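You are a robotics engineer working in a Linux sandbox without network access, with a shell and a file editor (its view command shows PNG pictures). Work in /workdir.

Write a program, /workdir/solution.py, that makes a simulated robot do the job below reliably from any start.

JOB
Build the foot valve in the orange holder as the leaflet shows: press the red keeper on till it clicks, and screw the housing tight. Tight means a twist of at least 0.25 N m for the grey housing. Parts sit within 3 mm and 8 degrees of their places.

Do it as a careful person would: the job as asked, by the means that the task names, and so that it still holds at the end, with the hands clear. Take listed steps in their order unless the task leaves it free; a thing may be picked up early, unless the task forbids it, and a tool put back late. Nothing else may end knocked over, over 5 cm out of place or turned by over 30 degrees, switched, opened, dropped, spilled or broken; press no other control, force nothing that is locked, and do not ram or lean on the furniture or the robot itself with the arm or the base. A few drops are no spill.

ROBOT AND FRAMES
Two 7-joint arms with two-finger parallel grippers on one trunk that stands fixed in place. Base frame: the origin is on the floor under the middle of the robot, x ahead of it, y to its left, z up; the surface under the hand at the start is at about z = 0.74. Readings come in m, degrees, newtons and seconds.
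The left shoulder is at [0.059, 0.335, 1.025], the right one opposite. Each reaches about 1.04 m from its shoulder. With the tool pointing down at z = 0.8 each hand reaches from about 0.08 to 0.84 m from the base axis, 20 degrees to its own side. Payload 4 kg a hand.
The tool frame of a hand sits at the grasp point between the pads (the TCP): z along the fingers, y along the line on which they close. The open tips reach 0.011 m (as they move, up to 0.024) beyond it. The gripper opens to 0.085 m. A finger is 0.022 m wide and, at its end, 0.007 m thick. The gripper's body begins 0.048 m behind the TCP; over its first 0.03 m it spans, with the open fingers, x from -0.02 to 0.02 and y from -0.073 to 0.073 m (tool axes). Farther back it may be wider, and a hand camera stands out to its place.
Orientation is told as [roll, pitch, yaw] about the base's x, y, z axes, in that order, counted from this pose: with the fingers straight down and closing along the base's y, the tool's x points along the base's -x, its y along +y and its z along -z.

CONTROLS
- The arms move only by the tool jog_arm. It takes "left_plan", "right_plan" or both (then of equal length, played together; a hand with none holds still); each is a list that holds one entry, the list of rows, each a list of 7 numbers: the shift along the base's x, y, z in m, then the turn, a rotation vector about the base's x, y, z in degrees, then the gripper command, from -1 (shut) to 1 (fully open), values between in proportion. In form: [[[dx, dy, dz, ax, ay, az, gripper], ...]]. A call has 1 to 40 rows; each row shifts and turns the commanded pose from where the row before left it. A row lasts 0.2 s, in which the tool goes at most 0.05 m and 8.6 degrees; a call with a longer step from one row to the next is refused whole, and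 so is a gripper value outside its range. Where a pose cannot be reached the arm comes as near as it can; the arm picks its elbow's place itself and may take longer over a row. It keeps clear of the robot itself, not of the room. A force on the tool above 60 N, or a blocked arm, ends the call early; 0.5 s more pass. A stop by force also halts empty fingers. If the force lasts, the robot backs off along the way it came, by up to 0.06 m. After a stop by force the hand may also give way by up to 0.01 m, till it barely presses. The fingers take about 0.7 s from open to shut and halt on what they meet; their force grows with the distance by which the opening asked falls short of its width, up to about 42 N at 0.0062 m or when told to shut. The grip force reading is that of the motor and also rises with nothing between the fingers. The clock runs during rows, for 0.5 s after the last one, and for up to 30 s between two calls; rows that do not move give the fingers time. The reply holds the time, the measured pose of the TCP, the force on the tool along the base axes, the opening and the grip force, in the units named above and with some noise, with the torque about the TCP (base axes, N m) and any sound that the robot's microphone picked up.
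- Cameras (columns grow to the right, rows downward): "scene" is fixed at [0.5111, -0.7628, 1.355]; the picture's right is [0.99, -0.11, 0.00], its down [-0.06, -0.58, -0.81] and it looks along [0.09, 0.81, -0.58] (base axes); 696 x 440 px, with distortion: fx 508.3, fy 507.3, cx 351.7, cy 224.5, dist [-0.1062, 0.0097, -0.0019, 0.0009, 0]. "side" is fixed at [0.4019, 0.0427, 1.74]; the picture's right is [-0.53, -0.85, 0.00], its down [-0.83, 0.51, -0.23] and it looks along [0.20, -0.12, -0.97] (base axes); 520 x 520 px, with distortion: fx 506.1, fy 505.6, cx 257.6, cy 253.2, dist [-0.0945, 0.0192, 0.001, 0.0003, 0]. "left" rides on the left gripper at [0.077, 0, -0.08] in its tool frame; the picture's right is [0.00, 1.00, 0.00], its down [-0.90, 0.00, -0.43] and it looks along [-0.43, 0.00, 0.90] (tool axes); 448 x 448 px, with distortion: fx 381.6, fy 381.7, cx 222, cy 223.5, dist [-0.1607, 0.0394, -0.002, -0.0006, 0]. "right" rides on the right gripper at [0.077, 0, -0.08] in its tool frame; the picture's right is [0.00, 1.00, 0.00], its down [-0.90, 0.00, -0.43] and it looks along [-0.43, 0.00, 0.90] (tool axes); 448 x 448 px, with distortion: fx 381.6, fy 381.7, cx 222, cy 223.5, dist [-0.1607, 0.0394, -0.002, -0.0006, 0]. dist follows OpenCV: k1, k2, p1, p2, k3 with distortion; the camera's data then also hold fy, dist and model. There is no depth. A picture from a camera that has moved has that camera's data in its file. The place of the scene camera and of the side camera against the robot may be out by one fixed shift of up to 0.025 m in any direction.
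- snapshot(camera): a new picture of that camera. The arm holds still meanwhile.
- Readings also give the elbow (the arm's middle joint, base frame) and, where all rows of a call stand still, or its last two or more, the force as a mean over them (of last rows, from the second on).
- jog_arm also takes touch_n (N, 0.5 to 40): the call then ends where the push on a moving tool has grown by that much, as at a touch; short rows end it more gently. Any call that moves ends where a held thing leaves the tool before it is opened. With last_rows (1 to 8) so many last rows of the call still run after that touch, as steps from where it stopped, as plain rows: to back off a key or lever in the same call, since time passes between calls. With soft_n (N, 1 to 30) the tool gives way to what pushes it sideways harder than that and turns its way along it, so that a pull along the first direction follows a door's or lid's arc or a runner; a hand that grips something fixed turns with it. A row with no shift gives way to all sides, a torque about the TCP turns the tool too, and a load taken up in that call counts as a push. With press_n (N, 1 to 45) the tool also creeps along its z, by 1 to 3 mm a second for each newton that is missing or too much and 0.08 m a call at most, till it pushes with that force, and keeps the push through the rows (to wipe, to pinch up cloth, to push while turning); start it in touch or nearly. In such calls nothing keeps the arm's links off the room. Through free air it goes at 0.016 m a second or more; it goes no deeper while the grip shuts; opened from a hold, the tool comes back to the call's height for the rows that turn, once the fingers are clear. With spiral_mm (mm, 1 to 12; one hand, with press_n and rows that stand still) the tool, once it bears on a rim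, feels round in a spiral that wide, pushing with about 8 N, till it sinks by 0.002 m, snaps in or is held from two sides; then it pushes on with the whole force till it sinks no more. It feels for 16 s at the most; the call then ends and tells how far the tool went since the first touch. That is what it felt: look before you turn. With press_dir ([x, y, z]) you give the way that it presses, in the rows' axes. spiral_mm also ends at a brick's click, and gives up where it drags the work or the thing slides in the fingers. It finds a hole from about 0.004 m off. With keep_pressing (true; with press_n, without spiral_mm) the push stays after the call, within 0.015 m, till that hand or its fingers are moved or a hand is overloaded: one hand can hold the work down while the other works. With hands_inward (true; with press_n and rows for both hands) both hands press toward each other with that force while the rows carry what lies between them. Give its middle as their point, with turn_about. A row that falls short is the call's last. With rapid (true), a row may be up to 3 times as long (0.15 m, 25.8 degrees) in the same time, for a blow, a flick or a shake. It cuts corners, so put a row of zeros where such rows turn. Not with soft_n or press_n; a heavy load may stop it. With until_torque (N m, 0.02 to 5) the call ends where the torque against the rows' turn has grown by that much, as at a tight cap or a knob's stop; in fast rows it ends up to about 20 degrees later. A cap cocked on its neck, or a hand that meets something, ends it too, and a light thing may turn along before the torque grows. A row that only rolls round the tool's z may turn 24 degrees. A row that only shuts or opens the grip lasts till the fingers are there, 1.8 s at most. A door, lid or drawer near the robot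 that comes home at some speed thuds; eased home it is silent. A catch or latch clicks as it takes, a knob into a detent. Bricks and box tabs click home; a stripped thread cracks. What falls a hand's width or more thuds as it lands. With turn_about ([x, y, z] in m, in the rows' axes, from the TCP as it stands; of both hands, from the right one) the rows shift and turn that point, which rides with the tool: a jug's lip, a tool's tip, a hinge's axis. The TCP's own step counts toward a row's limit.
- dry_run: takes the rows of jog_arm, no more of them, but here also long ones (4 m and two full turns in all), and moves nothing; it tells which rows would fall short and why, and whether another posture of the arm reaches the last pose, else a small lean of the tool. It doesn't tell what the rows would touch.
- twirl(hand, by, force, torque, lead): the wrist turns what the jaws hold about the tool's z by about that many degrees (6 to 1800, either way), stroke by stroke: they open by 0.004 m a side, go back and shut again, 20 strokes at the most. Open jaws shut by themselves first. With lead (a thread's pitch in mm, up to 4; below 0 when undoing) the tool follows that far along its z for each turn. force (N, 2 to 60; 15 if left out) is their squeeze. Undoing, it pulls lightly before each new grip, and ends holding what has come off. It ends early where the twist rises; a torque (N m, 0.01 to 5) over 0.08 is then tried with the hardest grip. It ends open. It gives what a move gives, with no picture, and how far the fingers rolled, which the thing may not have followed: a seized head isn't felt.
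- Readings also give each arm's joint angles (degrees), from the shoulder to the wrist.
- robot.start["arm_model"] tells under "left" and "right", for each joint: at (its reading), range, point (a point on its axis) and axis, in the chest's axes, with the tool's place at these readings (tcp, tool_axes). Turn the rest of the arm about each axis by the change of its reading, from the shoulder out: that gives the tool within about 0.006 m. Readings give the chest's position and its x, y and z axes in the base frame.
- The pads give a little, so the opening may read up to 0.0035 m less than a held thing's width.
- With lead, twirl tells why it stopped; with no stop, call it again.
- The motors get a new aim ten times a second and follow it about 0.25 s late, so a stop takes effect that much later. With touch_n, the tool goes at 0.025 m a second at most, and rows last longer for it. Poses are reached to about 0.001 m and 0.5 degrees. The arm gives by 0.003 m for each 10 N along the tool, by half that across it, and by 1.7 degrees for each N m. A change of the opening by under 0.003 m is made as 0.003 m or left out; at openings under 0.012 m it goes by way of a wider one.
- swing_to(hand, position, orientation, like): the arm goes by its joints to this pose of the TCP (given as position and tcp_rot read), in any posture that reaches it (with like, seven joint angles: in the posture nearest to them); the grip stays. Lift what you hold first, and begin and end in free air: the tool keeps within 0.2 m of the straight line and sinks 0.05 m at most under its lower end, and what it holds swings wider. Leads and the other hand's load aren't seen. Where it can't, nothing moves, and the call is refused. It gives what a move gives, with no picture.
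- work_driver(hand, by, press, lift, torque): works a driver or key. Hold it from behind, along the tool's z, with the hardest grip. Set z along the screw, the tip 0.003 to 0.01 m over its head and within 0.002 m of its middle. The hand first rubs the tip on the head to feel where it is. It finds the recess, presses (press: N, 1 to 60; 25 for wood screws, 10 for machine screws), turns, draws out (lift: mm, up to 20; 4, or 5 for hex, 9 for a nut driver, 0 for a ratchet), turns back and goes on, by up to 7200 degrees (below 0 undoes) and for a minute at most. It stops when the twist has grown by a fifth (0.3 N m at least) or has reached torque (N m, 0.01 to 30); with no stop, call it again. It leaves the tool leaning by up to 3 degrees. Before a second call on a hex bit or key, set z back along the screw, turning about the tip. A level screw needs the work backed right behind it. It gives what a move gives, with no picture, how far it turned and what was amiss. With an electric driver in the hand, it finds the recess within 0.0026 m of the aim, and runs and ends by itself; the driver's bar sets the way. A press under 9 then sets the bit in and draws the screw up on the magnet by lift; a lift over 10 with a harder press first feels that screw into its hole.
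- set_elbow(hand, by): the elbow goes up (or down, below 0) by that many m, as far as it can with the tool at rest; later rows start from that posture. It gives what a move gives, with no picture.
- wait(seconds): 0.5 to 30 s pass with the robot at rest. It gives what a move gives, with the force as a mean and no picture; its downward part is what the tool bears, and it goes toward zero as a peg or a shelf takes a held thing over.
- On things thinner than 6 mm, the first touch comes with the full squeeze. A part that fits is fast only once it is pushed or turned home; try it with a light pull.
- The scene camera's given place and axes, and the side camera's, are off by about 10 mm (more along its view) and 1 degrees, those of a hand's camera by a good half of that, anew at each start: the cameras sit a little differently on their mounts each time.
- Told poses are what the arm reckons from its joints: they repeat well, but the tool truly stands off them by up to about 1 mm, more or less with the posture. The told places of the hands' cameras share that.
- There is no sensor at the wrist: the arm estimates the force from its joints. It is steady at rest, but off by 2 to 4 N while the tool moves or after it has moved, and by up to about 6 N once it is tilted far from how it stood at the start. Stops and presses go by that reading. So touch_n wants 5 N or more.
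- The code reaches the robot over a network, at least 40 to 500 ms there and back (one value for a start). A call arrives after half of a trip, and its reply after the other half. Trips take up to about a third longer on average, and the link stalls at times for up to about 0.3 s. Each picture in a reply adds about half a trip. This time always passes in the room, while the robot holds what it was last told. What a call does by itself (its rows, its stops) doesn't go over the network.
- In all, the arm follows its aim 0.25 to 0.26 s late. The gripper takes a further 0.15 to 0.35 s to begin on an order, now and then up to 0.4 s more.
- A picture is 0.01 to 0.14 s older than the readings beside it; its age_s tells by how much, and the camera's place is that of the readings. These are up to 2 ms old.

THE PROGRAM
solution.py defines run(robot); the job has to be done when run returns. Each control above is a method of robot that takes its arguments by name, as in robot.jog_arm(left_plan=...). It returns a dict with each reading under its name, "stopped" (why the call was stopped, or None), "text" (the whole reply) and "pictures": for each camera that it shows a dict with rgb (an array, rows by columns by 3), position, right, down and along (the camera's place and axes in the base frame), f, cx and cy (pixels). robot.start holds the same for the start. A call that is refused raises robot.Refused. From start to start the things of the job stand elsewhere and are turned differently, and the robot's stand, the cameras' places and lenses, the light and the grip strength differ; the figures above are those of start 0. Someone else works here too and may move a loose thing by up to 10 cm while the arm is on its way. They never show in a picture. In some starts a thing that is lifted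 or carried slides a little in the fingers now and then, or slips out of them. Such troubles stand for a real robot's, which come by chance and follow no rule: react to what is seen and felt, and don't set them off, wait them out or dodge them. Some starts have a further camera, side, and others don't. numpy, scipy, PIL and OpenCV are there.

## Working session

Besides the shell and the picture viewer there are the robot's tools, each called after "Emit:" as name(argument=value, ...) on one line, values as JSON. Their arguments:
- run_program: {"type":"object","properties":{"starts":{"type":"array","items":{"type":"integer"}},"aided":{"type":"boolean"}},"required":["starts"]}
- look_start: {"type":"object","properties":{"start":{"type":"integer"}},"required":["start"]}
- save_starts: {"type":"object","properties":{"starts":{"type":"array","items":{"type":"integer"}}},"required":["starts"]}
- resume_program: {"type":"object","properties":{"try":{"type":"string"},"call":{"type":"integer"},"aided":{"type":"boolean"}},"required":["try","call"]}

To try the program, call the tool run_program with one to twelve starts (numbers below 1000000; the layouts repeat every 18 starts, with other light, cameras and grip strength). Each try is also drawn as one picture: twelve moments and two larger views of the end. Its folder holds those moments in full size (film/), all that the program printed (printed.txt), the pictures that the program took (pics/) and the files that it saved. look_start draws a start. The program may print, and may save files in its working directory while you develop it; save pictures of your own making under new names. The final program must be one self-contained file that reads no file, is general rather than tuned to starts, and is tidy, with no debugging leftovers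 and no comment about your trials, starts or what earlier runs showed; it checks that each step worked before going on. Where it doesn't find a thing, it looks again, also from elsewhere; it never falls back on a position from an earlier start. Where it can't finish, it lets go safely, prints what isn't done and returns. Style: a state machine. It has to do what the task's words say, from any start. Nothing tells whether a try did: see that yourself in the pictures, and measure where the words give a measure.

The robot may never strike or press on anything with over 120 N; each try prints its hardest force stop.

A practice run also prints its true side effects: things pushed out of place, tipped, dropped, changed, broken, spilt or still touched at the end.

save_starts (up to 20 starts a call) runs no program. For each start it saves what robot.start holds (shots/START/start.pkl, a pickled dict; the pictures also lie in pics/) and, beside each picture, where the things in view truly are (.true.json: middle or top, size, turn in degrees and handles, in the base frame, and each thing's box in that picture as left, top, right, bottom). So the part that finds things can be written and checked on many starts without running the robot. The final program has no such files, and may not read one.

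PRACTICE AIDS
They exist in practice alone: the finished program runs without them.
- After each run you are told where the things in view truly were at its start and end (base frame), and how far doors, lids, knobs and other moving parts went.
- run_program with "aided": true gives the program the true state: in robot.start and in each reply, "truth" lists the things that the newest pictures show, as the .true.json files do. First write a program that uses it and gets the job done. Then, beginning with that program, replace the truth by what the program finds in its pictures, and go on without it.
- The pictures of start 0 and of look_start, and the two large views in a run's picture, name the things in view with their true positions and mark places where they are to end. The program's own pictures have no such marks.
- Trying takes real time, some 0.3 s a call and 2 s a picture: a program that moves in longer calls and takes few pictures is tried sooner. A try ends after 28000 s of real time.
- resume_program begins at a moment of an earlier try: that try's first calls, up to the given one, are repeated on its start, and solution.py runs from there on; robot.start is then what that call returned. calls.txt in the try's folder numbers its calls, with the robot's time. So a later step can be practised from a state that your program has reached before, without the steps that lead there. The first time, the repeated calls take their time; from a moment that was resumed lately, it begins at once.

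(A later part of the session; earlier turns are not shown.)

```bash
cd /workdir; cat dev/p4_hand.py
```

```text
# ---------------------------------------------------------------- the arms

OPEN = 0.085
UPPER_ARM, FOREARM, WRIST = 0.42, 0.315, 0.3095
NEAREST, FARTHEST, ACROSS = 0.29, 0.724, 0.57      # how far the wrist may be from the shoulder
EASY_POSTURE = [-10, 25, -40, 85, 15, 80, 0]
STILL = [0.0] * 6


class Setback(Exception):
    """A step has not worked out."""


class Slipped(Setback):
    """The held part has left the fingers."""


def hand_boxes(closed, opened):
    """The room that a hand takes as it goes between two openings: boxes in tool axes, for y >= 0."""
    inner, outer, tip = closed / 2, opened / 2, fingertip(closed)
    return np.array([
        ([-0.011, inner, -0.020], [0.011, outer + 0.008, tip]),
        ([-0.011, inner, -0.020], [0.011, outer + 0.014, tip - 0.004]),
        ([-0.020, inner, -0.050], [0.020, outer + 0.028, tip - 0.032]),
        ([-0.023, -1.000, -0.080], [0.023, 0.076, -0.046]),
        ([-0.050, -1.000, -0.360], [0.050, 0.055, -0.075]),
        ([-0.078, -1.000, -0.135], [0.000, 0.030, -0.088]),
        ([0.000, -1.000, -0.200], [0.108, 0.030, -0.066])])


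def corners(boxes):
    """For each of a hand's boxes, its corners on both sides and those in the middle."""
    return np.array([list(itertools.product(xs, (-ys[1], 0, ys[1]), zs)) for xs, ys, zs in boxes.transpose(0, 2, 1)])


def gaps(boxes, points):
    """For each of a hand's boxes, the distance to the nearest of the points (in tool axes)."""
    points = np.c_[points[:, 0], np.abs(points[:, 1]), points[:, 2]][:, None]
    outside = np.maximum(np.maximum(boxes[:, 0] - points, points - boxes[:, 1]), 0)
    return np.linalg.norm(outside, axis=2).min(0, initial=1.0)


class Hand:
    """One arm with its gripper and camera. It keeps track of the pose that it was last told."""

    def __init__(self, robot, name):
        self.robot, self.name, self.mount = robot, name, CAMERA_MOUNT
        chest = Pose(robot.start['chest position'], np.array(robot.start['chest axes']).T)
        self.shoulder = chest(np.array(robot.start['arm_model'][name]['point'][1]))
        self.side = np.sign(self.shoulder[1])
        self.home = tool_pose([0.36, self.side * 0.48, 1.0], 180)
        self.asked, self.heard, self.failed = OPEN, '', []
        self.read(robot.start, fresh=True)

    def read(self, reply, fresh=False):
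        name = self.name
        axes = Rotation.from_euler('xyz', reply[name + '_tcp_rot'], degrees=True).as_matrix()
        self.tool = Pose(reply[name + '_position'], axes @ POINTING_DOWN)
        self.opening, self.squeeze = reply[name + '_grip_width'], reply[name + '_finger_force']
        self.force, self.roll = np.array(reply[name + '_ft_force']), reply[name + '_joint angles'][6]
        self.heard += reply.get('heard') or ''
        if fresh:
            self.aim, self.readings = self.tool, 1
        if 'left the tool' in (reply.get('stopped') or ''):
            raise Slipped('it slipped from the fingers')
        return reply

    @property
    def pinches(self):
        return self.opening > self.asked + 1.5 * MM

    def look(self):
        picture = self.robot.snapshot(camera=self.name)['pictures'][self.name]
        return View(picture, self.tool, self.opening, self.mount)

    def angles(self, pose, roll=0.0):
        """A pose's yaw, lean and bank, the yaw counted the way round that the wrist can go."""
        about = heading(pose.p - self.shoulder) + 180 - self.side * roll
        yaw = about + wrap(heading(pose.R[:, 1]) - 90 - about)
        return np.array([yaw, heading(-pose.R[2, ::-2]), 90 - angle(pose.R[:, 1], UP)])

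    def strain(self, pose):
        """How near the pose takes the arm, elbow up, to its limits; from 1 on it is out of reach."""
        span = pose.p - WRIST * pose.axis - self.shoulder
        length = np.linalg.norm(span)
        if not NEAREST < length < FARTHEST or self.side * span[1] < -ACROSS:
            return math.inf
        slant = math.acos((length ** 2 + FOREARM ** 2 - UPPER_ARM ** 2) / (2 * length * FOREARM))
        elbow_hinge = cross(UP, span) / math.hypot(*span[:2])
        forearm = (math.cos(slant) * span + math.sin(slant) * cross(elbow_hinge, span)) / length
        wrist_hinge = cross(forearm, pose.axis)
        return max((length - 0.5) / (FARTHEST - 0.5), (0.5 - length) / (0.5 - NEAREST),
                   angle(wrist_hinge, elbow_hinge) / 105, abs(angle(forearm, pose.axis) - 68) / 46,
                   angle(wrist_hinge, -pose.R[:, 1]) / 182)

    def effort(self, pose):
        """A cost for working at a pose and just over it; infinite where that is out of reach."""
        strain = max(self.strain(pose), self.strain(pose.moved(0.06 * UP)))
        return math.inf if strain > 0.985 else 4 * max(strain - 0.85, 0) + angle(pose.axis, -UP) / 25

    def reluctance(self, pose):
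        """A cost for the turn from where the hand is to the pose, and for each like pose that has failed."""
        failures = sum(np.linalg.norm(pose.p - other.p) < 0.04 and np.trace(pose.R @ other.R.T) > 2.8
                       for other in self.failed)
        return np.abs(self.angles(pose) - self.angles(self.aim, self.roll)).max() / 500 + 2 * failures

    def within_reach(self, pose):
        """The pose, shifted level toward the shoulder or away from it as far as the arm needs."""
        span = pose.p - WRIST * pose.axis - self.shoulder
        least, most = (math.sqrt(max(length ** 2 - span[2] ** 2, 0)) for length in (NEAREST, FARTHEST))
        flat = span * [1, 1, 0]
        return pose.moved(unit(flat) * np.clip(np.linalg.norm(flat), max(least, 0.15), most) - flat)

    def route(self, goal, aloft, step):
        """Poses that lead to the goal: up, across through the free air that aloft(pose) gives, and down.

        The tool straightens up while it turns far, or the wrist would flip over.
        """
        start, first, last = self.aim.p, self.angles(self.aim, self.roll), self.angles(goal)
        count = math.ceil(max(np.abs(last - first).max() / 7, np.linalg.norm(goal.p - start) / step / 0.9, 1))
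        poses = []
        for share in np.linspace(0, 1, count + 1):
            place, turned = start + share * (goal.p - start), first + share * (last - first)
            place[2] = min(place[2], max(start[2], goal.p[2] - 2 * (1 - share) * count * step))
            turned[1] *= 1 - min(1, min(share, 1 - share) * abs(last[0] - first[0]) / 50)
            poses.append(aloft(tool_pose(place, *turned)))
        heights = [max(pose.p[2] for pose in poses[max(k - 1, 0):k + 2]) for k in range(count + 1)]
        return [self.within_reach(Pose([*pose.p[:2], z], pose.R)) for pose, z in zip(poses, heights)] + [goal]

    def rows(self, poses, step, turning=8):
        rows = []
        for a, b in zip([self.aim] + poses, poses):
            shift, spin = b.p - a.p, rotvec(b.R @ a.R.T)
            count = math.ceil(max(np.linalg.norm(shift) / step, np.linalg.norm(spin) / turning) - 1e-6)
            rows += [[*(shift / max(count, 1)), *(spin / max(count, 1))]] * count
        return rows

    def plan(self, rows):
        grip = float(np.clip(2 * self.asked / OPEN - 1, -1, 1))
        return {self.name + '_plan': [[[*map(float, row), grip] for row in rows]]}

    def hindrance(self, poses):
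        """What the robot says against going through the poses, or '' where it can do so."""
        text = self.robot.dry_run(**self.plan(self.rows(poses[:-2:4] + poses[-2:], 1, 180) or [STILL]))['text']
        return text if 'fall short' in text else ''

    def jog(self, rows, **options):
        """Play the rows; the reply tells whether they were stopped."""
        for first in range(0, len(rows), 40):
            batch = rows[first:first + 40]
            reply = self.robot.jog_arm(**self.plan(batch), **options)
            self.read(reply, fresh=bool(reply['stopped']) or 'press_n' in options)
            if reply['stopped'] or 'press_n' in options:
                break
            for row in batch:
                self.aim = self.aim.moved(row[:3], row[3:])
        return reply

    def follow(self, poses, step=0.035):
        """Go through the poses; each reading at their end makes the commanded pose better known."""
        stopped = self.jog(self.rows(poses, step) + [STILL])['stopped']
        miss, twist = self.tool.p - self.aim.p, rotvec(self.tool.R @ self.aim.R.T)
        if stopped or np.linalg.norm(miss) > 4 * MM or np.linalg.norm(twist) > 3:
            self.aim, self.readings = self.tool, 1
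            raise Setback(f'the {self.name} arm was held up')
        self.readings += 1
        share = max(0.15, 1 / self.readings)
        self.aim = self.aim.moved(share * miss, share * twist)

    def rise(self, height, step=0.02):
        self.follow([self.within_reach(self.aim.moved(UP * height))], step)

    def sink(self, depth, step=3 * MM):
        """Go straight down by that much, slowly. True where a touch has ended the move."""
        return bool(self.jog(self.rows([self.aim.moved(-UP * depth)], step) + [STILL], touch_n=7)['stopped'])

    def back_off(self):
        """Rise out of a press, in which the arm has given way, and take the pose anew."""
        self.read(self.jog([[0, 0, 5 * MM, 0, 0, 0]] * 6 + [STILL]), fresh=True)

    def swing(self, goal):
        """Go by the joints, through free air, to an easy posture at the goal."""
        orientation = Rotation.from_matrix(goal.R @ POINTING_DOWN).as_euler('xyz', degrees=True)
        self.read(self.robot.swing_to(hand=self.name, position=goal.p.tolist(),
                                      orientation=orientation.tolist(), like=EASY_POSTURE), fresh=True)

    def grip(self, opening):
        self.asked = min(opening, OPEN)
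        self.jog([STILL] * 4)

    def feel_narrowest(self, poses, opening):
        """Pinch a part that is not quite round from each of the poses, and then from where it is narrowest."""
        def pinch(pose):
            self.grip(opening + 10 * MM)
            self.follow([pose], 0.01)
            self.grip(opening)
            return self.opening, self.squeeze

        pinch(min(poses, key=pinch) if len(poses) > 1 else poses[0])

    def ease_grip(self):
        """Find the opening at which the fingers only just hold a soft part. False if there is none."""
        touching = self.opening
        asked = touching - 0.4 * MM
        for _ in range(14):
            self.grip(touching + 4 * MM)
            self.grip(asked)
            if 0.3 <= self.squeeze <= 1.0:
                return True
            asked += math.copysign(0.1 * MM, self.squeeze - 0.6)
        return False

    def twirl(self, degrees, pitch, torque):
        """Turn the held part along its thread. True where the torque has ended the turn."""
        reply = self.robot.twirl(hand=self.name, by=degrees, force=25, torque=torque, lead=pitch)
        return 'rose to the torque' in (self.read(reply, fresh=True)['stopped'] or '')
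```

```bash
cd /workdir; cat dev/p6_job.py
```

```text
# ---------------------------------------------------------------- the job

SQUEEZE = 4.5 * MM                # how far under a part's width the fingers are told to go
PRESSES = (28, 38, 45)            # N on the keeper, till it clicks
TORQUE, THREAD_PITCH = 0.4, 2.0
PROBES = ((0, 0), (0, 0), (1, 0), (-1, 0), (0, 1), (0, -1), (2, 0), (-2, 0))
STATIONS = ((0.44, 0.33, -25), (0.67, 0.33, -25), (0.67, 0.1, -25), (0.44, 0.1, -25))      # x, y and lean
OUTSKIRTS = ((0.36, 0.08, 0), (0.36, 0.28, 0), (0.36, 0.48, 0), (0.46, 0.52, -25), (0.67, 0.52, -25))
UPRIGHT = 7                       # degrees by which a part in its place may lean
PATIENCE = 20                     # setbacks and changes of grip that one part may take


class State(Enum):
    SURVEY = auto()
    CALIBRATE = auto()
    TAKE_STOCK = auto()
    LOCATE = auto()
    PICK = auto()
    SET_DOWN = auto()
    INSERT = auto()
    SCREW = auto()
    INSPECT = auto()
    CLICK = auto()
    NEXT_PART = auto()
    LOSE = auto()
    RECOVER = auto()
    FINISH = auto()
    END = auto()


class Job:
    """The state machine. Each state is the method of its name, which returns the next state."""

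    def __init__(self, robot):
        self.bench = Bench()
        self.setbacks = (Setback, robot.Refused, ValueError, ArithmeticError, cv2.error)
        self.hands = [Hand(robot, name) for name in ('left', 'right')]
        self.todo, self.state = list(PARTS), State.SURVEY
        self.surveys, self.views = 0, []
        self.grasp, self.trying = None, None
        self.detours, self.misses, self.vain_picks = 0, 0, 0
        self.threaded, self.tight = False, False

    @property
    def part(self):
        return self.todo[0]

    def run(self):
        while self.state is not State.END:
            self.trying = None
            try:
                self.state = getattr(self, self.state.name.lower())()
            except self.setbacks as setback:
                self.state = self.after(setback)
            if self.detours > PATIENCE and self.state is not State.END:
                self.state = State.FINISH

    def after(self, setback):
        print(f'Setback with the {self.part.name}: {setback}')
        self.detours += 1
        slipped = isinstance(setback, Slipped) and self.grasp
        if self.trying and (self.state is State.PICK or not slipped):
            hand, pose = self.trying
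            hand.failed.append(pose)
        if self.state is State.PICK and self.part in self.bench.loose:
            self.vain_picks += 1
            if self.vain_picks % 4 == 0:
                self.bench.refute(self.part)
        return State.LOSE if slipped else State.RECOVER

    def planner(self):
        return Planner(self.bench, self.hands, self.part)

    # ------------------------------------------------------------ moving and looking

    def carries(self, hand):
        return self.grasp is not None and self.grasp.hand is hand

    def load(self, hand):
        """Points, in tool axes, that bound the hand and what it holds."""
        points = corners(hand_boxes(min(hand.asked, hand.opening), max(hand.asked, hand.opening))).reshape(-1, 3)
        return np.vstack([points, self.grasp.hold(self.part.shape.skin)]) if self.carries(hand) else points

    def aloft(self, hand, pose):
        low = self.carries(hand) and all(part in self.bench.loose for part in self.todo[1:])
        return self.bench.aloft(pose, self.load(hand), low)

    def lift_clear(self, hand):
        clear = self.aloft(hand, hand.aim)
        hand.rise(0.015, 5 * MM)
        hand.rise(max(0, clear.p[2] - hand.aim.p[2]), 0.012)

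    def go(self, hand, goal):
        """Go to the goal over everything, by way of a fresh posture if the arm can't do so as it is."""
        step = 0.035 if not self.carries(hand) else 0.012 if self.grasp.grip.light else 0.025
        aloft = functools.partial(self.aloft, hand)
        poses = hand.route(goal, aloft, step)
        hindrance = hand.hindrance(poses)
        if hindrance and ('another posture' in hindrance or not self.carries(hand)):
            hand.follow(poses[:1], step)
            hand.rise(max(0, hand.home.p[2] - hand.aim.p[2]), step)
            hand.swing(hand.home)
            poses = hand.route(goal, aloft, step)
            hindrance = hand.hindrance(poses)
        if hindrance:
            raise Setback(f'the {hand.name} arm does not reach')
        hand.follow(poses, step)

    def travel(self, hand, goal):
        for other in self.hands:
            if other is not hand and np.linalg.norm(other.aim.p - other.home.p) > 0.02:
                self.go(other, other.home)
        self.go(hand, goal)

    def vantage(self, hands, point, distance, used=()):
        """A hand and a pose from which its camera sees the point, in another way than from the used ones."""
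        options, cover = [], [item for item in self.bench.cover()
                              if np.linalg.norm((item[0].shape.middle(item[1]) - point)[:2]) > 0.02]
        for hand, yaw, lean in itertools.product(hands, range(0, 360, 30), (25, 10, 0, -15, -30)):
            pose = tool_pose(point, yaw, lean)
            camera = pose @ hand.mount
            pose = pose.moved(point - distance * camera.axis - camera.p)
            lift = self.aloft(hand, pose).p - pose.p
            pose = pose.moved(camera.axis * lift[2] / camera.axis[2])
            strain = max(hand.strain(pose), 0.8)
            if strain < 0.95 and self.bench.before_leaflet(pose(self.load(hand))) > 0.02:
                novelty = min([2] + [min(1, angle(camera.axis, (other @ hand.mount).axis) / 35)
                                     + min(1, np.linalg.norm(rotvec(pose.R @ other.R.T)) / 120) for other in used])
                cost = (2 * strain + abs(lean) / 100 + hand.reluctance(pose) + np.linalg.norm(pose.p - hand.aim.p)
                        + hidden(point[None], pose(hand.mount.p), cover)[0] - novelty)
                options.append((cost, hand, pose))
        if not options:
            raise Setback('there is no way to look at it')
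        return min(options, key=lambda item: item[0])[1:]

    def study(self, point, distance, used=()):
        """Two views of the point from places side by side."""
        hand, pose = self.trying = self.vantage(self.hands, point, distance, used)
        self.travel(hand, pose)
        first = hand.look()
        sides = [pose.moved(side * 0.38 * distance * pose.R[:, 1]) for side in (1, -1)]
        self.go(hand, hand.within_reach(self.aloft(hand, min(sides, key=hand.strain))))
        self.trying = None
        return [first, hand.look()]

    def check_hold(self, view, felt=False):
        """See how the part sits between the fingers. False where it is only felt there."""
        grasp = self.grasp
        score, hold = in_hand(self.part, grasp.hold, grasp.grip, view, felt)
        if score < LIKELY:
            grasp.hand.jog([STILL])
        if not grasp.hand.pinches and (score < LIKELY or not grasp.grip.light):
            raise Slipped('it is not between the fingers')
        if score >= LIKELY:
            self.grasp = grasp._replace(hold=hold)
        return score > 0.7 * LIKELY

    def let_go(self):
        grasp, self.grasp = self.grasp, None
        grasp.hand.grip(max(grasp.opening, grasp.hand.opening + 8 * MM))
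        self.lift_clear(grasp.hand)

    # ------------------------------------------------------------ getting to know the bench

    def survey(self):
        """Photograph the table; each further time also its outskirts, and from somewhat other places."""
        stations = STATIONS + OUTSKIRTS if self.surveys else STATIONS
        shift = np.array([(0, 0, 0), (-0.02, -0.04, -0.02), (0.02, 0.04, 0.02)][self.surveys % 3])
        for hand in self.hands:
            if self.surveys:
                self.travel(hand, hand.home)
            hand.swing(hand.home)
        self.surveys, self.views = self.surveys + 1, []
        for hand, (x, y, lean) in itertools.product(self.hands, stations):
            self.travel(hand, hand.within_reach(tool_pose([x, hand.side * y, 1.0] + shift, 180, lean)))
            self.views.append((hand, hand.look()))
        return State.TAKE_STOCK if self.bench.built else State.CALIBRATE

    def calibrate(self):
        """Find the holder, and from several views of it how each camera really sits on its hand."""
        views = [view for hand, view in self.views]
        self.bench.leaflet = find_leaflet(views)
        sighted = [(rating(HOLDER, pose, [view]), pose) for view in views if (pose := self.bench.find(HOLDER, [view]))]
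        if not sighted:
            raise Setback('the holder is not found')
        holder = best_of(sighted)[1]
        own = {hand: [view for owner, view in self.views if owner is hand] for hand in self.hands}
        for hand in self.hands:
            used = []
            for distance in (0.19, 0.19, 0.26, 0.19, 0.26):
                self.trying = self.vantage([hand], holder.p, distance, used)
                used.append(self.trying[1])
                self.travel(hand, used[-1])
                own[hand].append(hand.look())
        holder, mounts = calibrate(holder, list(own.values()))
        for hand, mount in zip(self.hands, mounts):
            hand.mount = mount
            if rating(HOLDER, holder, [view.remounted(mount) for view in own[hand]]) < LIKELY:
                raise Setback(f'the {hand.name} camera does not agree on where the holder is')
        self.bench.built[HOLDER] = holder
        return State.TAKE_STOCK

    def take_stock(self):
        """Find the loose parts in the survey's pictures."""
        self.bench.find_all(self.todo, [view.remounted(hand.mount) for hand, view in self.views])
        if self.part not in self.bench.loose:
            self.bench.refuted.clear()
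            self.detours += 2
            raise Setback('it is not found')
        return State.LOCATE

    def locate(self):
        """Look closely at the part, and farther round if it is not where it was."""
        part, bench = self.part, self.bench
        if part not in bench.loose:
            return State.SURVEY
        point, used = part.shape.middle(bench.loose[part]), []
        for _ in range(4):
            views = self.study(point, 0.3 if used else 0.21, used)
            if pose := bench.find(part, views, astray=self.detours > 0):
                bench.note(part, pose)
                point, former = part.shape.middle(pose), point
                if not used and np.linalg.norm(point - former) < 0.02:
                    return State.PICK
            elif used:
                break
            used = [] if pose else [views[0].tool]
        bench.refute(part)
        raise Setback('it is not where it seemed to be')

    # ------------------------------------------------------------ handling a part

    def pick(self):
        """Go over the part, see that it is still there, and take it."""
        part, bench = self.part, self.bench
        rest, grasp = bench.loose[part], self.planner().pick()
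        if not grasp:
            raise Setback('there is no way to take it')
        hand, tool = self.trying = grasp.hand, grasp.tool(rest)
        hand.grip(grasp.opening)
        height = rest(part.shape.skin)[:, 2].max() + 0.02 - tool(self.load(hand))[:, 2].min()
        self.travel(hand, hand.within_reach(tool.moved(UP * height)))
        view, cover = hand.look(), bench.cover(part)
        score, seen = confirm(part, Trace(view, part, rest, cover).search(2 * MM, UP)[1], [view], cover)
        if score < 0.8 * LIKELY or np.linalg.norm(part.shape.middle(seen) - part.shape.middle(rest)) > 5 * MM:
            raise Setback('it is not where it was')
        rest = bench.loose[part] = seen if angle(seen.axis, rest.axis) < 20 else rest
        tool = grasp.tool(rest)
        hand.follow([tool.moved(UP * (height - 0.012))], 0.01)
        hand.sink(height - 0.012)
        if hand.tool.p[2] > tool.p[2] + 2 * MM:
            raise Setback('the fingers met something on the way to it')
        self.close_on(grasp)
        hold = hand.tool.inverse() @ rest
        self.grasp = grasp._replace(hold=hold.moved(Y * (grasp.hold.p[1] - hold.p[1])))
        del bench.loose[part]
        self.misses, self.vain_picks = 0, 0
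        if part is HOUSING and bench.on_valve(rest.p) and (self.threaded or angle(rest.axis, UP) < UPRIGHT):
            return State.SCREW
        self.lift_clear(hand)
        return State.INSERT if self.check_hold(hand.look()) else State.SET_DOWN

    def close_on(self, grasp):
        """Shut the fingers on the part. A light grip only lasts across a part's narrowest width."""
        hand, width, rest = grasp.hand, grasp.grip.width * MM, self.bench.loose[self.part]
        if grasp.grip.light:
            spins = range(-15, 15, 5) if on_bobbin(self.part, rest) else (0,)
            hand.feel_narrowest([rest.moved(0, UP * spin) @ rest.inverse() @ hand.aim for spin in spins],
                                width - 3.5 * MM)
            held = hand.ease_grip()
        elif grasp.grip in self.part.grips:
            hand.grip(width - SQUEEZE)
            held = -3 * MM < hand.opening - width < 2 * MM
        else:
            hand.grip(0)
            held = hand.opening > 2.5 * MM
        if not held:
            hand.grip(grasp.opening)
            raise Setback('the fingers get no hold on it')

    def set_down(self):
        """Put the held part on a clear spot, from where it can be taken anew."""
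        hand, part = self.grasp.hand, self.part
        tool = self.planner().setting_down(self.grasp)[1]
        if not tool:
            raise Setback('there is no way to put it down')
        self.trying, bottom = (hand, tool), tool(self.load(hand))[:, 2].min()
        self.travel(hand, tool.moved(0.03 * UP))
        margin = 6 * MM if self.check_hold(hand.look()) else 0.025
        held = tool @ self.grasp.hold
        if angle(held.axis, UP) < 10:
            tool = self.grasp.tool(Pose(held.p, align(held.axis, UP) @ held.R))
        tool = tool.moved(UP * (bottom - tool(self.load(hand))[:, 2].min()))
        hand.follow([tool.moved(UP * margin)], 0.01)
        hand.sink(margin + 4 * MM, step=2 * MM)
        self.bench.loose[part] = hand.tool @ self.grasp.hold
        self.bench.refuted.clear()
        self.detours += 1
        self.let_go()
        return State.LOCATE

    def lookout(self, tool):
        """A pose over the fitting pose from which the camera sees both the held part and its place."""
        hand, part, base = self.grasp.hand, self.part, self.part.fit.base
        points = self.bench.built[base](base.shape.skin)
        points = points[points[:, 2] > points[:, 2].max() - 8 * MM]
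        tool = tool.moved(UP * (self.aloft(hand, tool).p[2] - tool.p[2]))
        across = tool.R[:, 1]
        poses = [hand.within_reach(tool.moved(ahead * cross(UP, across) + aside * across))
                 for ahead, aside in itertools.product((0, -0.015, -0.03, -0.045, 0.03), (0, 0.03, -0.03))]

        def merit(pose):
            view = self.views[0][1].placed(pose, hand.opening, hand.mount)
            seen = view.shows(points) & ~hidden(points, view.camera.p, [(part, pose @ self.grasp.hold)])
            return seen.mean() - 4 * np.linalg.norm(pose.p - tool.p)

        return max(poses, key=merit)

    def aim(self, view):
        """The tool pose at which the held part meets its place, by a picture that shows them both."""
        hand, part, bench, fit = self.grasp.hand, self.part, self.bench, self.part.fit
        held, known = hand.tool @ self.grasp.hold, bench.built[fit.base]
        base = refine(fit.base, known, [view], bench.cover(fit.base) + [(part, held)], place=1.5,
                      tilt=1 if fit.base is SEAT else 0.01)
        entry = base @ known.inverse() @ bench.place_of(part, fit.entry)
        axes = align(held.axis, UP) @ held.R
        if part.keyed:
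            axes = turn(UP, wrap(heading(entry.R[:, 0]) - heading(axes[:, 0]), 60)) @ axes
        ahead, aside = np.array(PROBES[self.misses]) * MM
        across = hand.tool.R[:, 1]
        return self.grasp.tool(Pose(entry.p + ahead * cross(UP, across) + aside * across, axes))

    def insert(self):
        """Hold the part over its place, measure the one against the other, and lower it in."""
        hand, part, bench, fit = self.grasp.hand, self.part, self.bench, self.part.fit
        tool = self.planner().fitting(self.grasp)[1]
        if not tool or self.misses >= (3 if part.keyed else len(PROBES)):
            return State.SET_DOWN
        self.trying = hand, tool
        self.travel(hand, self.lookout(tool))
        view = hand.look()
        if not self.check_hold(view, felt=self.misses > 0):
            return State.SET_DOWN
        tool = self.aim(view)
        over = tool.moved(UP * (hand.aim.p[2] - tool.p[2]))
        start = max(5 * MM, 3 * MM + (tool @ self.grasp.hold).p[2] - tool(self.load(hand))[:, 2].min())
        hand.follow([hand.within_reach(over), tool.moved(UP * start)], 0.01)
        if not hand.sink(start + 4 * MM, step=MM):
            hand.sink((fit.entry - fit.home - 1) * MM, step=2 * MM)
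        held = hand.tool @ self.grasp.hold
        if held.p[2] > bench.place_of(part, fit.engaged).p[2]:
            error = bench.place_of(part, fit.entry - 0.8).p[2] - held.p[2]
            if abs(error) < 2.5 * MM:
                self.grasp = self.grasp._replace(hold=hand.tool.inverse() @ held.moved(UP * error / 2))
            self.misses += 1
            self.lift_clear(hand)
            return State.INSERT
        if part is HOUSING:
            return State.SCREW
        bench.built[part] = bench.place_of(part, fit.home)
        self.let_go()
        return State.INSPECT

    def screw(self):
        """Turn the housing down its thread till it resists with the full torque, twice over."""
        (hand, _, grip, _, opening), bench, fit = self.grasp, self.bench, HOUSING.fit
        self.grasp, self.threaded, self.tight, stops = None, True, False, 0
        bench.built[HOUSING] = bench.place_of(HOUSING, fit.home)
        neck = bench.place_of(HOUSING, fit.entry + grip.height - grip.depth)
        slid = hand.tool.p[2] - fingertip(grip.width * MM) - neck.p[2]
        if slid > 3 * MM:
            hand.grip(opening)
            hand.sink(slid)
        for _ in range(6):
            stops = stops + 1 if hand.twirl(1080, THREAD_PITCH, TORQUE) else 0
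            self.tight = stops == 2
            if self.tight or hand.opening < grip.width * MM / 2:
                break
        hand.grip(opening)
        self.lift_clear(hand)
        return State.INSPECT

    def inspect(self):
        """See that the part sits in its place; look from elsewhere too before saying that it doesn't."""
        part, bench, fit, used = self.part, self.bench, self.part.fit, []
        home, cover = bench.place_of(part, fit.home), bench.cover(part)
        for _ in range(2):
            views = self.study(part.shape.middle(home), 0.19, used)
            used.append(views[0].tool)
            guess = max((bench.place_of(part, height) for height in np.arange(fit.home, fit.entry + 2, 2)),
                        key=lambda pose: rating(part, pose, views, cover, MM))
            pose = refine(part, guess, views, cover, place=1, height=1.5, tilt=3)
            middle = part.shape.middle(pose)
            stands = rating(part, pose, views, cover) > SURE and angle(pose.axis, UP) < UPRIGHT
            if stands and part is HOUSING and not self.tight:
                break
            if stands and np.abs(middle - part.shape.middle(home)).max() < 2.9 * MM:
                bench.built[part] = Pose([*middle[:2], home.p[2]], align(pose.axis, UP) @ pose.R)
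                return State.CLICK if part is KEEPER else State.NEXT_PART
        del bench.built[part]
        bench.loose[part] = pose
        if stands and part is HOUSING:
            self.detours += 2
            return State.PICK
        raise Setback('it is not fast in its place')

    def click(self):
        """Press the keeper home with the shut fingertips."""
        top = self.bench.built[KEEPER](UP * KEEPER.shape.height)
        tools = [tool_pose(top + UP * fingertip(0), yaw) for yaw in range(0, 360, 30)]
        hand, tool = self.trying = min(itertools.product(self.hands, tools), key=lambda item: (
            item[0].effort(item[1]) + item[0].reluctance(item[1]) + item[0].strain(item[1])))
        hand.grip(0)
        self.travel(hand, tool.moved(8 * MM * UP))
        hand.sink(0.014, step=2 * MM)
        for force in PRESSES:
            hand.jog([STILL] * 8, press_n=force)
            if clicked := any('snap' in each.heard for each in self.hands):
                break
        hand.back_off()
        self.lift_clear(hand)
        if not clicked:
            raise Setback('it does not click')
        return State.NEXT_PART

    def next_part(self):
        self.todo.pop(0)
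        self.detours, self.vain_picks, self.bench.refuted = 0, 0, []
        for hand in self.hands:
            hand.heard, hand.failed = '', []
        return State.LOCATE if self.todo else State.FINISH

    # ------------------------------------------------------------ trouble, and the end

    def lose(self):
        """After a slip, open the fingers and note where the part will be. It may have fallen into its place."""
        grasp, part, bench = self.grasp, self.part, self.bench
        grasp.hand.jog([STILL] * 2)
        if not grasp.hand.pinches:
            self.grasp, bench.refuted = None, []
            place = part.shape.middle(grasp.hand.tool @ grasp.hold)
            if bench.on_valve(place):
                bench.built[part] = bench.place_of(part, part.fit.home)
            else:
                bench.loose[part] = part.shape.resting(place, TABLE)
            grasp.hand.grip(grasp.opening)
        return State.RECOVER

    def recover(self):
        """Get the hands clear, and take the work up where things now stand."""
        for hand in self.hands:
            if self.aloft(hand, hand.aim).p[2] > hand.aim.p[2] + 5 * MM:
                self.lift_clear(hand)
        if self.grasp:
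            return State.INSERT if self.check_hold(self.grasp.hand.look()) and self.detours % 2 else State.SET_DOWN
        return State.INSPECT if self.part in self.bench.built else State.LOCATE

    def put_away(self):
        """Set a held part down on a clear spot; where that fails, lower it where it is till it touches."""
        try:
            self.set_down()
        except self.setbacks:
            if self.grasp:
                hand = self.grasp.hand
                hand.sink(hand.aim(self.load(hand))[:, 2].min() - TABLE)
                self.let_go()

    def finish(self):
        """Leave nothing in the hands, move them away and tell how far the job has got."""
        steps = [self.put_away] if self.grasp else []
        for step in steps + [functools.partial(self.go, hand, hand.home) for hand in self.hands]:
            try:
                step()
            except self.setbacks as setback:
                print(f'Setback while clearing away: {setback}')
        if self.todo:
            print('Not done: ' + ', '.join(part.name for part in self.todo))
        else:
            print('The foot valve is built: the keeper has clicked and the housing is tight.')
        return State.END


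def run(robot):
    Job(robot).run()
```

```bash
cd /workdir; cat dev/mc.py dev/chain.py dev/hooks.py; sed -n 150,400p runs/037_start247/trace.txt | cut -c1-200 | grep -v '^flange/' | head -80
```

```text
exec(open("dev/chain.py").read().rsplit("\nif __name__",1)[0])
from scipy.spatial import cKDTree
def case(seed,names=None):
    rng=np.random.default_rng(seed); s=int(rng.integers(18)); b,hs=bench_of(s)
    pool=[p for p in PARTS if not names or p.name in names]; part=pool[seed%len(pool)]
    for p in PARTS[:PARTS.index(part)]: b.built[p]=b.place_of(p,p.fit.home); del b.loose[p]
    start=part.shape.middle(b.loose[part]); del b.loose[part]
    origin=start+rng.random()*(b.built[HOLDER].p-start)
    P=np.vstack([at(o.shape.skin) for o,at in b.cover()]+[pose(lattice(size,4*MM)) for pose,size in b.slabs()])
    P=np.vstack([P,P*[1,1,0]+[0,0,TABLE+.002]]); tree=cKDTree(P)
    tilt=part.rests[rng.integers(len(part.rests))][0]; az=rng.random()*360
    def clear(pl):
        pose=part.shape.resting(pl,TABLE,tilt,az); k=pose(part.shape.skin)
        return pose if tree.query(k)[0].min()>2.2*MM and b.ground(pl)==TABLE and b.before_leaflet(k)>MM else None
    for _ in range(200):
        d=turn(UP,rng.random()*360)@X; pl=origin+d*rng.random()*0.08
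        if clear(pl): break
    else: return None
    d=turn(UP,rng.random()*360)@X; far=rng.exponential(0.1); touch=False
    for k in range(int(far/MM)):
        if not clear(pl+d*MM): touch=True; break
        if not(0.36<pl[0] and abs(pl[1])<0.5): break
        pl=pl+d*MM
    b.loose[part]=clear(pl)
    return s,b,hs,part,tilt,pl,touch
if __name__=='__main__':
  names=sys.argv[3].split(',') if len(sys.argv)>3 else None; n=bad=0
  for seed in range(int(sys.argv[1]),int(sys.argv[2])):
    c=case(seed,names)
    if not c: continue
    s,b,hs,part,tilt,pl,touch=c; t0=time.time(); ok,out=chain(b,hs,part,4); n+=1; bad+=not ok
    if not ok or len(out)>2: print(seed,'OK' if ok else 'FAIL','lay',s,part.name,tilt,(pl[:2]*1e3).astype(int),'touch' if touch else '',', '.join(out)[:150],flush=True)
  print(bad,'of',n)
exec(open('dev/lib.py').read())
import time
np.set_printoptions(precision=2,suppress=True,linewidth=160)
exec(open('dev/layouts.py').read().split("if __name__")[0])
K=pickle.load(open('dev/known.pkl','rb'))
class Rb: pass
def bench_of(s):
    T=LAY[s]; b=Bench(); b.built[HOLDER]=Pose([*H[str(s)],PLATE_TOP])
    for k in K:
        if k%18==s: b.leaflet=Pose(*K[k][1])
    for part in PARTS:
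        t=[t for n,t in T.items() if n.endswith(part.name)][0]
        lv=t['foot_top_z'][0]; lv=min([TABLE,STRIP_TOP,BOBBIN_TOP],key=lambda l:abs(l-lv))
        b.note(part,part.shape.resting(np.array(t['centre']),lv,t['tilt']%180,t['yaw']+30*part.keyed+90*(part is SPRING)))
    r=Rb(); r.start=pickle.load(open(f'shots/{s}/start.pkl','rb')); hs=[Hand(r,n) for n in('left','right')]
    for h in hs: h.aim=h.home; h.roll=0
    return b,hs
def chain(b,hs,part,most=6):
    out=[]
    for k in range(most):
        t0=time.time(); P=Planner(b,hs,part); g=P.pick()
        if not g: out.append('NO PLAN'); return False,out
        tool=g.tool(b.loose[part]); c,f=P.fitting(g); kind='fit'
        if not f: c,f=P.setting_down(g); kind='down'
        if not f: out.append('NO DOWN'); return False,out
        at=f@g.hold; A=lambda p:'/'.join('%.0f'%a for a in g.hand.angles(p)[1:][np.abs(g.hand.angles(p)[1:])>.9]) or '0'
        out.append('%s%.0f%s %s>%s %s'%(g.hand.name[0],g.grip.width,'' if g.grip in part.grips else '*',A(tool),A(f),kind if kind=='fit' else 't%.0f+%.0f'%(angle(at.axis,UP),(part.shape.lowest(at)-TABLE)*1e3))+' (%.0fs)'%(time.time()-t0))
        if kind=='fit': return True,out
        tilt=min(part.rests,key=lambda r:abs(r[0]-angle(at.axis,UP))/r[1])[0]
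        b.note(part,part.shape.resting(part.shape.middle(at),TABLE if part is not O_RING else BOBBIN_TOP,tilt,heading(at.axis)))
    return False,out
if __name__=='__main__':
  for s in (list(map(int,sys.argv[1:])) or range(18)):
    b,hs=bench_of(s); line=[]
    for part in PARTS:
        ok,out=chain(b,hs,part); line.append(part.name[:4]+' '+', '.join(out))
        b.built[part]=b.place_of(part,part.fit.home); del b.loose[part]
    print(s,' | '.join(line).replace(' fit','').replace(' (0s)','').replace(' (1s)',''),flush=True)


# ======================= dev hooks
import pickle, time, traceback, builtins, random
np.set_printoptions(precision=1,suppress=True,linewidth=200)
LOG=[]; CUR={'job':None,'calls':0,'t':0,'truth':{},'file':None,'drop':None,'rng':None}
def say(*a): builtins.print(*a,file=CUR['file'],flush=True)
def print(*a):
    say('##',*a)
    if not a[0].startswith('Setback'): builtins.print(a[0][:70])
def _tag():
    j=CUR['job']; return (j.part.name if j.todo else '-')+'/'+j.state.name
class Spy:
    def __init__(s,r): s.r=r; s.start=r.start; s.Refused=r.Refused
    def raw(s,n,**k):
        r=getattr(s.r,n)(**k); CUR['calls']+=1; CUR['t']=r.get('time',CUR['t']); CUR['last']=r
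        if n=='snapshot': CUR['pic']=r['pictures'][k['camera']]; CUR['truth']={t['name']:t for t in r.get('truth',[])}
        if r.get('heard'): say('    heard',r['heard'])
        if r.get('stopped') and 'as much as was asked' not in r['stopped']: say('    stop:',r['stopped'][:200],'@',np.array(r['left_position'])*1e3 if 'left_plan' in k or k.get('hand')=='left' else np.array(r['right_position'])*1e3)
        if n=='dry_run' and 'fall short' in r['text']: say('    dry:',r['text'][:260].replace('\n',' '))
        if n=='twirl': say('    twirl',r.get('fingers rolled'),r[k['hand']+'_position'],r[k['hand']+'_grip_width'])
        if n=='swing_to': say('    swing')
        return r
    def __getattr__(s,n):
        def call(**k):
            j=CUR['job']
            if n=='jog_arm' and j.grasp and CUR['drop'] is not None and j.grasp.hand.name+'_plan' in k and 'touch_n' not in k:
                key=j.grasp.hand.name+'_plan'; rows=k[key][0]
                if CUR['drop']<len(rows):
                    g=rows[0][6]; wide=min(1,2*(j.grasp.hand.opening+0.014)/OPEN-1)
                    s.raw(n,**{key:[(rows[:CUR['drop']]+[r[:6]+[wide] for r in (rows[CUR['drop']:]+[STILL]*4)[:4]])[:40]]})
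                    r=dict(s.raw(n,**{key:[[STILL+[wide]]*3]})); CUR['drop']=None
                    say('    FORCED DROP at',np.array(r[key[:-5]+'_position'])*1e3); r['stopped']='forced: left the tool'; return r
                CUR['drop']-=len(rows)
            return s.raw(n,**k)
        return call
def _true(part):
    for n,t in CUR['truth'].items():
        if n.endswith(part.name): return t
def _err(part,pose):
    t=_true(part)
    return '' if not t else 'true %s %s'%(np.array(t['centre'])*1e3,t['tilt']) if pose is None else 'err %s tilt %.0f/%s'%((part.shape.middle(pose)-t['centre'])*1e3,angle(pose.axis,UP),t['tilt'])
_look=Hand.look
def look(h):
    v=_look(h); j=CUR['job']; p=dict(CUR['pic']); p['rgb']=cv2.imencode('.png',np.ascontiguousarray(p['rgb']))[1]
    LOG.append((_tag(),h.name,p,(h.tool.p,h.tool.R),h.opening,(h.mount.p,h.mount.R),CUR['truth'],
      {k:{a.name:(b.p,b.R) for a,b in d.items()} for k,d in(('built',j.bench.built),('loose',j.bench.loose))},j.grasp and (j.grasp.hold.p,j.grasp.hold.R,j.grasp.grip[:]),
      dict(leaflet=j.bench.leaflet and (j.bench.leaflet.p,j.bench.leaflet.R),strips={k[0].name:(v.p,v.R) for k,v in j.bench.strips.items()},bobbins={k.name:v for k,v in j.bench.bobbins.items()})))
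    return v
Hand.look=look
_sink=Hand.sink
def sink(h,depth,**k):
    z=h.aim.p.copy(); r=_sink(h,depth,**k); j=CUR['job']
    say('    sink',r,'went %.1f of %.1f'%((z[2]-h.tool.p[2])*1e3,depth*1e3),'side',(h.tool.p-z)[:2]*1e3,'bottom %.1f'%((h.tool@j.grasp.hold).p[2]*1e3-750) if j.grasp else '','F',h.force); return r
Hand.sink=sink
_follow=Hand.follow
def follow(h,poses,*a,**k):
    try: return _follow(h,poses,*a,**k)
    except Slipped: raise
    except Setback:
        say('    HELD',(h.tool.p-poses[-1].p)*1e3,rotvec(h.tool.R@poses[-1].R.T),'at',h.tool.p*1e3,h.angles(h.tool),'F',h.force,CUR['last'].get(h.name+'_joint angles'),CUR['last']['text'][:150].replace('\n',' ')); raise
Hand.follow=follow
_inh=in_hand
def in_hand(part,hold,grip,view,felt=False):
    s,h=_inh(part,hold,grip,view,felt); g=UP*grip.height*MM
    say('    in-hand #%d %.2f'%(len(LOG)-1,s),(h(g)-hold(g))*1e3,rotvec(h.R@hold.R.T),_err(part,view.tool@h)); return s,h
_find=Bench.find
def find(b,part,views,**k):
    p=_find(b,part,views,**k)
    if part is not HOLDER: say('    find #%d'%(len(LOG)-1),part.name,p and ('%.2f'%rating(part,p,views,b.cover(part)),np.round(part.shape.middle(p)*1e3).tolist(),round(angle(p.axis,UP))),_err(part,p) if len(views)==2 else '')
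    return p
Bench.find=find
_refine=refine
def refine(part,pose,views,cover=(),**k):
    p=_refine(part,pose,views,cover,**k)
    if 'place' in k:
        z=CUR['job'].bench.built[HOLDER]; say('    refine #%d'%(len(LOG)-1),part.name,'%.2f'%rating(part,p,views,cover),'moved',(part.shape.middle(p)-part.shape.middle(pose))*1e3,'at',(p.p-z.p)*1e3,'tilt %.1f'%angle(p.axis,UP),_err(part,p))
    return p
_pick=Planner.pick
def pick(P):
    g=_pick(P)
    if g: say('    plan',g.hand.name,'w',g.grip.width,'' if g.grip in P.part.grips else 'makeshift','open %.0f'%(g.opening*1e3),g.hand.angles(g.tool(P.bench.loose[P.part])),'phi %.0f'%g.lean)
    return g
Planner.pick=pick
_close=Job.close_on
def close_on(j,g):
    c=CUR['calls']
    try: _close(j,g)
    finally: say('    closed %.1f force %.1f calls %d'%(g.hand.opening*1e3,g.hand.squeeze,CUR['calls']-c))
    name=j.part.name; CUR['drop']=None
    if DROPS.get(name,0)>0 and CUR['rng'].random()<DROPS[name]: CUR['drop']=CUR['rng'].randint(4,32); DROPS[name]-=0.7
Job.close_on=close_on
_insert=Job.insert
def insert(j):
    name=j.part.name; r=CUR['rng']
    if STRAY.get(name,0)>0 and CUR['stray'] and r.random()<STRAY[name]:
        STRAY[name]=0; g=j.grasp; h=g.hand
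        for _ in range(50):
            xy=[r.uniform(.30,.36),r.uniform(-.55,.55)] if r.random()<.65 else [r.uniform(.35,.62),r.choice((-1,1))*r.uniform(.48,.58)]
            t=tool_pose([*xy,.8],180+r.uniform(-40,40),h.angles(h.aim)[1]); t=t.moved(UP*(TABLE+.008-t(j.load(h))[:,2].min()))
            if h.effort(t)<math.inf and np.hypot(*(j.bench.obstacles(None)-t.p)[:,:2].T).min()>.09:
                j.travel(h,t); j.let_go(); say('    FORCED stray',t.p*1e3); j.detours+=1
                j.bench.loose[j.part]=j.part.shape.resting(j.bench.built[HOLDER].p-.07*X,TABLE)
                return State.LOCATE
    return _insert(j)
Job.insert=insert
_pick2=Job.pick
def pick2(j):
    r=_pick2(j)
    if j.part is HOUSING and r is State.INSERT and j.grasp.grip.width==38 and SHALLOW and not CUR.get('shallow'):
        CUR['shallow']=True; CUR['mode']=CUR['rng'].random()
        g=j.grasp; h=g.hand; d=CUR['rng'].uniform(.008,.017); held=h.tool@g.hold
        h.follow([h.aim.moved(-UP*(held.p[2]-TABLE-.004))],.01); h.sink(.008); held=h.tool@g.hold
        h.grip(g.opening); h.rise(d); h.grip(.038-SQUEEZE); j.grasp=g._replace(hold=h.tool.inverse()@held); j.lift_clear(h); say('    FORCED shallow',d,CUR['mode'])
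    return r
Job.pick=pick2
_twirl=Hand.twirl
def twirl(h,deg,*a):
    if CUR.get('mode',1)<.5:
        CUR['mode']=1; _twirl(h,CUR['rng'].choice((45,400,900)),*a); h.opening=0; say('    FORCED lost grip'); return False
    return _twirl(h,deg,*a)
Hand.twirl=twirl
_grip=Hand.grip
def grip(h,o):
    _grip(h,o)
    if CUR['job'].todo and CUR['job'].part is O_RING and .044<o<.0505: say('      grip %.1f %.1f %.1f yaw %.0f'%(o*1e3,h.opening*1e3,h.squeeze,h.angles(h.tool)[0]))
Hand.grip=grip
def _wrap(name):
    f=getattr(Job,name)
    def g(j):
        say('%s call %d t %.0f cpu %.0f'%(_tag(),CUR['calls'],CUR['t'],time.process_time()))
        r=f(j)
        if name=='calibrate': say('    holder',j.bench.built[HOLDER].p*1e3,*[np.r_[(h.mount.p-CAMERA_MOUNT.p)*1e3,rotvec(h.mount.R@CAMERA_MOUNT.R.T)] for h in j.hands])
        return r
    setattr(Job,name,g)
for _s in State:
    if _s is not State.END: _wrap(_s.name.lower())
def run(robot):
    global DROPS,STRAY
    STRAY=dict(STRAY0); CUR['stray']=True; CUR['shallow']=False; CUR['mode']=1
    DROPS=dict(DROPS0); LOG.clear(); CUR.update(file=open('trace.txt','w'),calls=0,drop=None,rng=random.Random(int(np.asarray(robot.start['pictures']['left']['rgb']).sum())+SEED))
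    j=CUR['job']=Job(Spy(robot))
    try: j.run()
    except Exception: builtins.print('CRASH'); say('CRASH',traceback.format_exc())
    finally: pickle.dump(LOG,open('log.pkl','wb')); CUR['file'].close()
## Setback with the flange: it slipped from the fingers
    find #80 flange ('1.48', [686.0, -27.0, 745.0], 180) 
    plan right w 27.8  open 46 [179.4 -10.   -0. ] phi 170
    sink False went 14.9 of 14.3 side [-0.2  0.5]  F [-0.3 -0.1  0.9]
    closed 28.0 force 25.7 calls 1
    in-hand #82 1.57 [0.2 0.3 0.1] [ 0.  -0.7  0. ] err [-0.8  0.6 -0.2] tilt 179/180
    in-hand #83 1.55 [-0.  0. -0.] [ 0.  -0.2  0.1] err [-1.1  0.7 -0.3] tilt 169/170
    sink False went 6.0 of 10.0 side [0.6 0.8] bottom 1.0 F [-2.1 -0.1  6. ]
    find #85 flange ('1.47', [650.0, 1.0, 745.0], 180) err [-0.9  0.6  0. ] tilt 180/180
    plan left w 27.8  open 46 [185.7 -10.    0. ] phi 170
    sink False went 14.6 of 14.3 side [ 0.4 -0.4]  F [-0.2  0.6  1.7]
    closed 28.0 force 26.0 calls 1
    in-hand #87 1.52 [0.3 0.2 0.2] [-0.  -1.2 -0.1] err [-0.2 -0.4 -0.1] tilt 179/180
    in-hand #88 1.52 [0. 0. 0.] [-0.  -0.3 -0.1] err [-0.2 -0.5  0.3] tilt 169/170
    sink False went 6.4 of 10.0 side [ 0.8 -0.7] bottom 0.7 F [-1.3  1.7  7.2]
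    find #90 flange ('1.47', [651.0, -1.0, 745.0], 180) err [-0.4 -0.2  0. ] tilt 180/180
    plan right w 27.8  open 46 [186.8 -10.    0. ] phi 170
    sink False went 15.5 of 14.3 side [-1.3  0. ]  F [-0.9  0.2  0.7]
    closed 27.6 force 24.6 calls 1
    in-hand #92 1.53 [0.1 0.3 0.1] [-0.  -0.5 -0.1] err [-0.6 -0.2  0.2] tilt 180/179
    in-hand #93 1.53 [-0.  0. -0.] [-0.  -0.2 -0.1] err [-0.7  0.5 -0.2] tilt 170/170
    sink True went 6.1 of 10.0 side [-0.5  0.4] bottom 1.0 F [-0.6  0.5  1.5]
    find #95 flange ('1.46', [649.0, 1.0, 745.0], 180) 
    plan left w 27.8  open 46 [173.4 -10.    0. ] phi 170
    sink False went 15.2 of 14.3 side [-0.3 -0.8]  F [-0.1  2.2  1.8]
    closed 28.0 force 28.7 calls 1
    in-hand #97 1.53 [0.4 0.1 0.3] [ 0.1 -1.3  0.2] err [-0.4 -0.2 -0.6] tilt 179/179
    in-hand #98 1.53 [-0.  0. -0.] [ 0.  -0.5  0.1] err [ 0.1 -0.4 -0.4] tilt 168/170
    sink True went 6.3 of 10.0 side [ 0.5 -0.7] bottom 0.8 F [-0.9  0.4  1.9]
    find #100 flange ('1.47', [650.0, -1.0, 745.0], 180) err [0.4 0.3 0. ] tilt 180/180
    plan right w 27.8  open 46 [175.7 -10.    0. ] phi 170
    sink False went 14.7 of 14.3 side [-0.3 -1. ]  F [-0.4 -0.5  1. ]
    closed 28.0 force 28.1 calls 1
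    in-hand #102 1.56 [0.1 0.2 0.1] [ 0.1 -0.6  0.2] err [-0.5  0.4  0.4] tilt 179/179
    in-hand #103 1.55 [-0. -0. -0.] [ 0.1 -0.3  0.3] err [-1.4  0.1 -0.1] tilt 169/170
    sink False went 6.1 of 10.0 side [0.3 0. ] bottom 1.0 F [-2.1 -0.4  6.6]
    find #105 flange ('1.44', [650.0, 0.0, 745.0], 180) err [-1.   1.2  0. ] tilt 180/180
    plan left w 27.8  open 46 [189.7 -10.    0. ] phi 170
    sink False went 14.5 of 14.3 side [-0.  -0.1]  F [-0.4  0.6  2.4]
    closed 27.6 force 27.3 calls 1
    in-hand #107 1.51 [-0.1  0.2 -0.1] [-0.  -1.  -0.1] err [ 0.6 -0.2  0.1] tilt 179/180
    in-hand #108 1.53 [-0.   0.1 -0. ] [-0.  -0.2 -0.1] err [0.9 0.1 0.1] tilt 169/170
    sink True went 5.8 of 10.0 side [ 0.8 -0.4] bottom 1.3 F [-1.   1.6  3.3]
    find #110 flange ('1.46', [650.0, 0.0, 745.0], 180) err [-0.2  0.1  0. ] tilt 180/180
    plan right w 27.8  open 46 [189.7 -10.    0. ] phi 170
    sink False went 15.6 of 14.3 side [ 0.1 -0.8]  F [0.9 0.7 0.7]
    closed 27.6 force 23.8 calls 1
    in-hand #112 1.52 [0.1 0.2 0.1] [-0.  -0.5 -0. ] err [-0.6  0.2 -0.5] tilt 180/180
    in-hand #113 1.53 [-0. -0. -0.] [ 0.  -0.1  0.1] err [-1.1  0.2  0. ] tilt 169/170
    sink False went 6.3 of 10.0 side [1.  0.2] bottom 0.7 F [-1.1  0.9  5.5]
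    find #115 flange ('1.46', [650.0, 0.0, 745.0], 180) 
    plan left w 27.8  open 46 [174.5 -10.   -0. ] phi 170
    sink False went 14.9 of 14.3 side [-0.1  0.9]  F [ 0.9 -0.3  0.6]
    closed 27.2 force 24.6 calls 1
    in-hand #117 1.51 [-0.1  0.2 -0. ] [-0.  -1.  -0.1] err [-0.1  0.1 -0.2] tilt 179/180
    in-hand #118 1.54 [-0.  0. -0.] [-0.  -0.3 -0.1] err [-0.4  0.2 -0.1] tilt 169/170
    sink False went 6.1 of 10.0 side [ 0.3 -0.1] bottom 1.0 F [-0.3  2.4  6.3]
    find #120 flange ('1.48', [650.0, 0.0, 745.0], 180) err [-0.3  0.1 -0. ] tilt 180/180
    plan right w 27.8  open 46 [176.2 -10.   -0. ] phi 170
    sink False went 13.8 of 14.3 side [0.3 0.8]  F [-1.   0.   1.1]
    closed 27.6 force 25.1 calls 1
    in-hand #122 1.56 [0.  0.3 0. ] [-0.  -1.  -0.1] err [-0.7 -0.2  0.3] tilt 179/180
    in-hand #123 1.52 [-0. -0. -0.] [ 0.  -0.2  0. ] err [-0.9  0.4 -0.3] tilt 169/170
    sink False went 6.5 of 10.0 side [0.9 1.1] bottom 0.6 F [-1.5  0.2  5. ]
    find #125 flange ('1.45', [650.0, 1.0, 745.0], 180) 
    plan left w 27.8  open 46 [184.3 -10.    0. ] phi 170
    sink False went 15.1 of 14.3 side [-0.5  1.1]  F [-0.3  3.   3.2]
    closed 26.7 force 21.3 calls 1
    in-hand #127 1.52 [-0.1  0.2 -0.1] [-0.1 -0.9 -0.2] err [-0.1 -0.  -0.2] tilt 179/179
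    in-hand #128 1.55 [-0.  0. -0.] [-0.1 -0.2 -0.2] err [-0.3 -0.4 -0. ] tilt 169/170
    sink True went 5.9 of 10.0 side [-0.1  0.4] bottom 1.1 F [-0.9  2.4  3.4]
    find #130 flange ('1.50', [649.0, 1.0, 745.0], 180) err [ 0.  -0.2  0. ] tilt 180/180
    plan right w 27.8  open 46 [182.9 -10.   -0. ] phi 170
    sink False went 15.1 of 14.3 side [-0.7  0.3]  F [-0.1 -0.5 -0.2]
    closed 27.2 force 25.1 calls 1
    in-hand #132 1.54 [-0.   0.3 -0. ] [-0.  -0.7 -0. ] err [-1.1  0.6 -0.8] tilt 179/180
    in-hand #133 1.53 [-0.  -0.1 -0. ] [ 0.  -0.1  0.1] err [-0.5  0.2 -0.1] tilt 169/170
    sink False went 6.1 of 10.0 side [0.3 0.4] bottom 0.9 F [-2.7 -0.9  5.5]
    find #135 flange ('1.47', [649.0, 1.0, 745.0], 180) err [-1.2  0.8 -0. ] tilt 180/180
    plan left w 27.8  open 46 [181.1 -10.    0. ] phi 170
```

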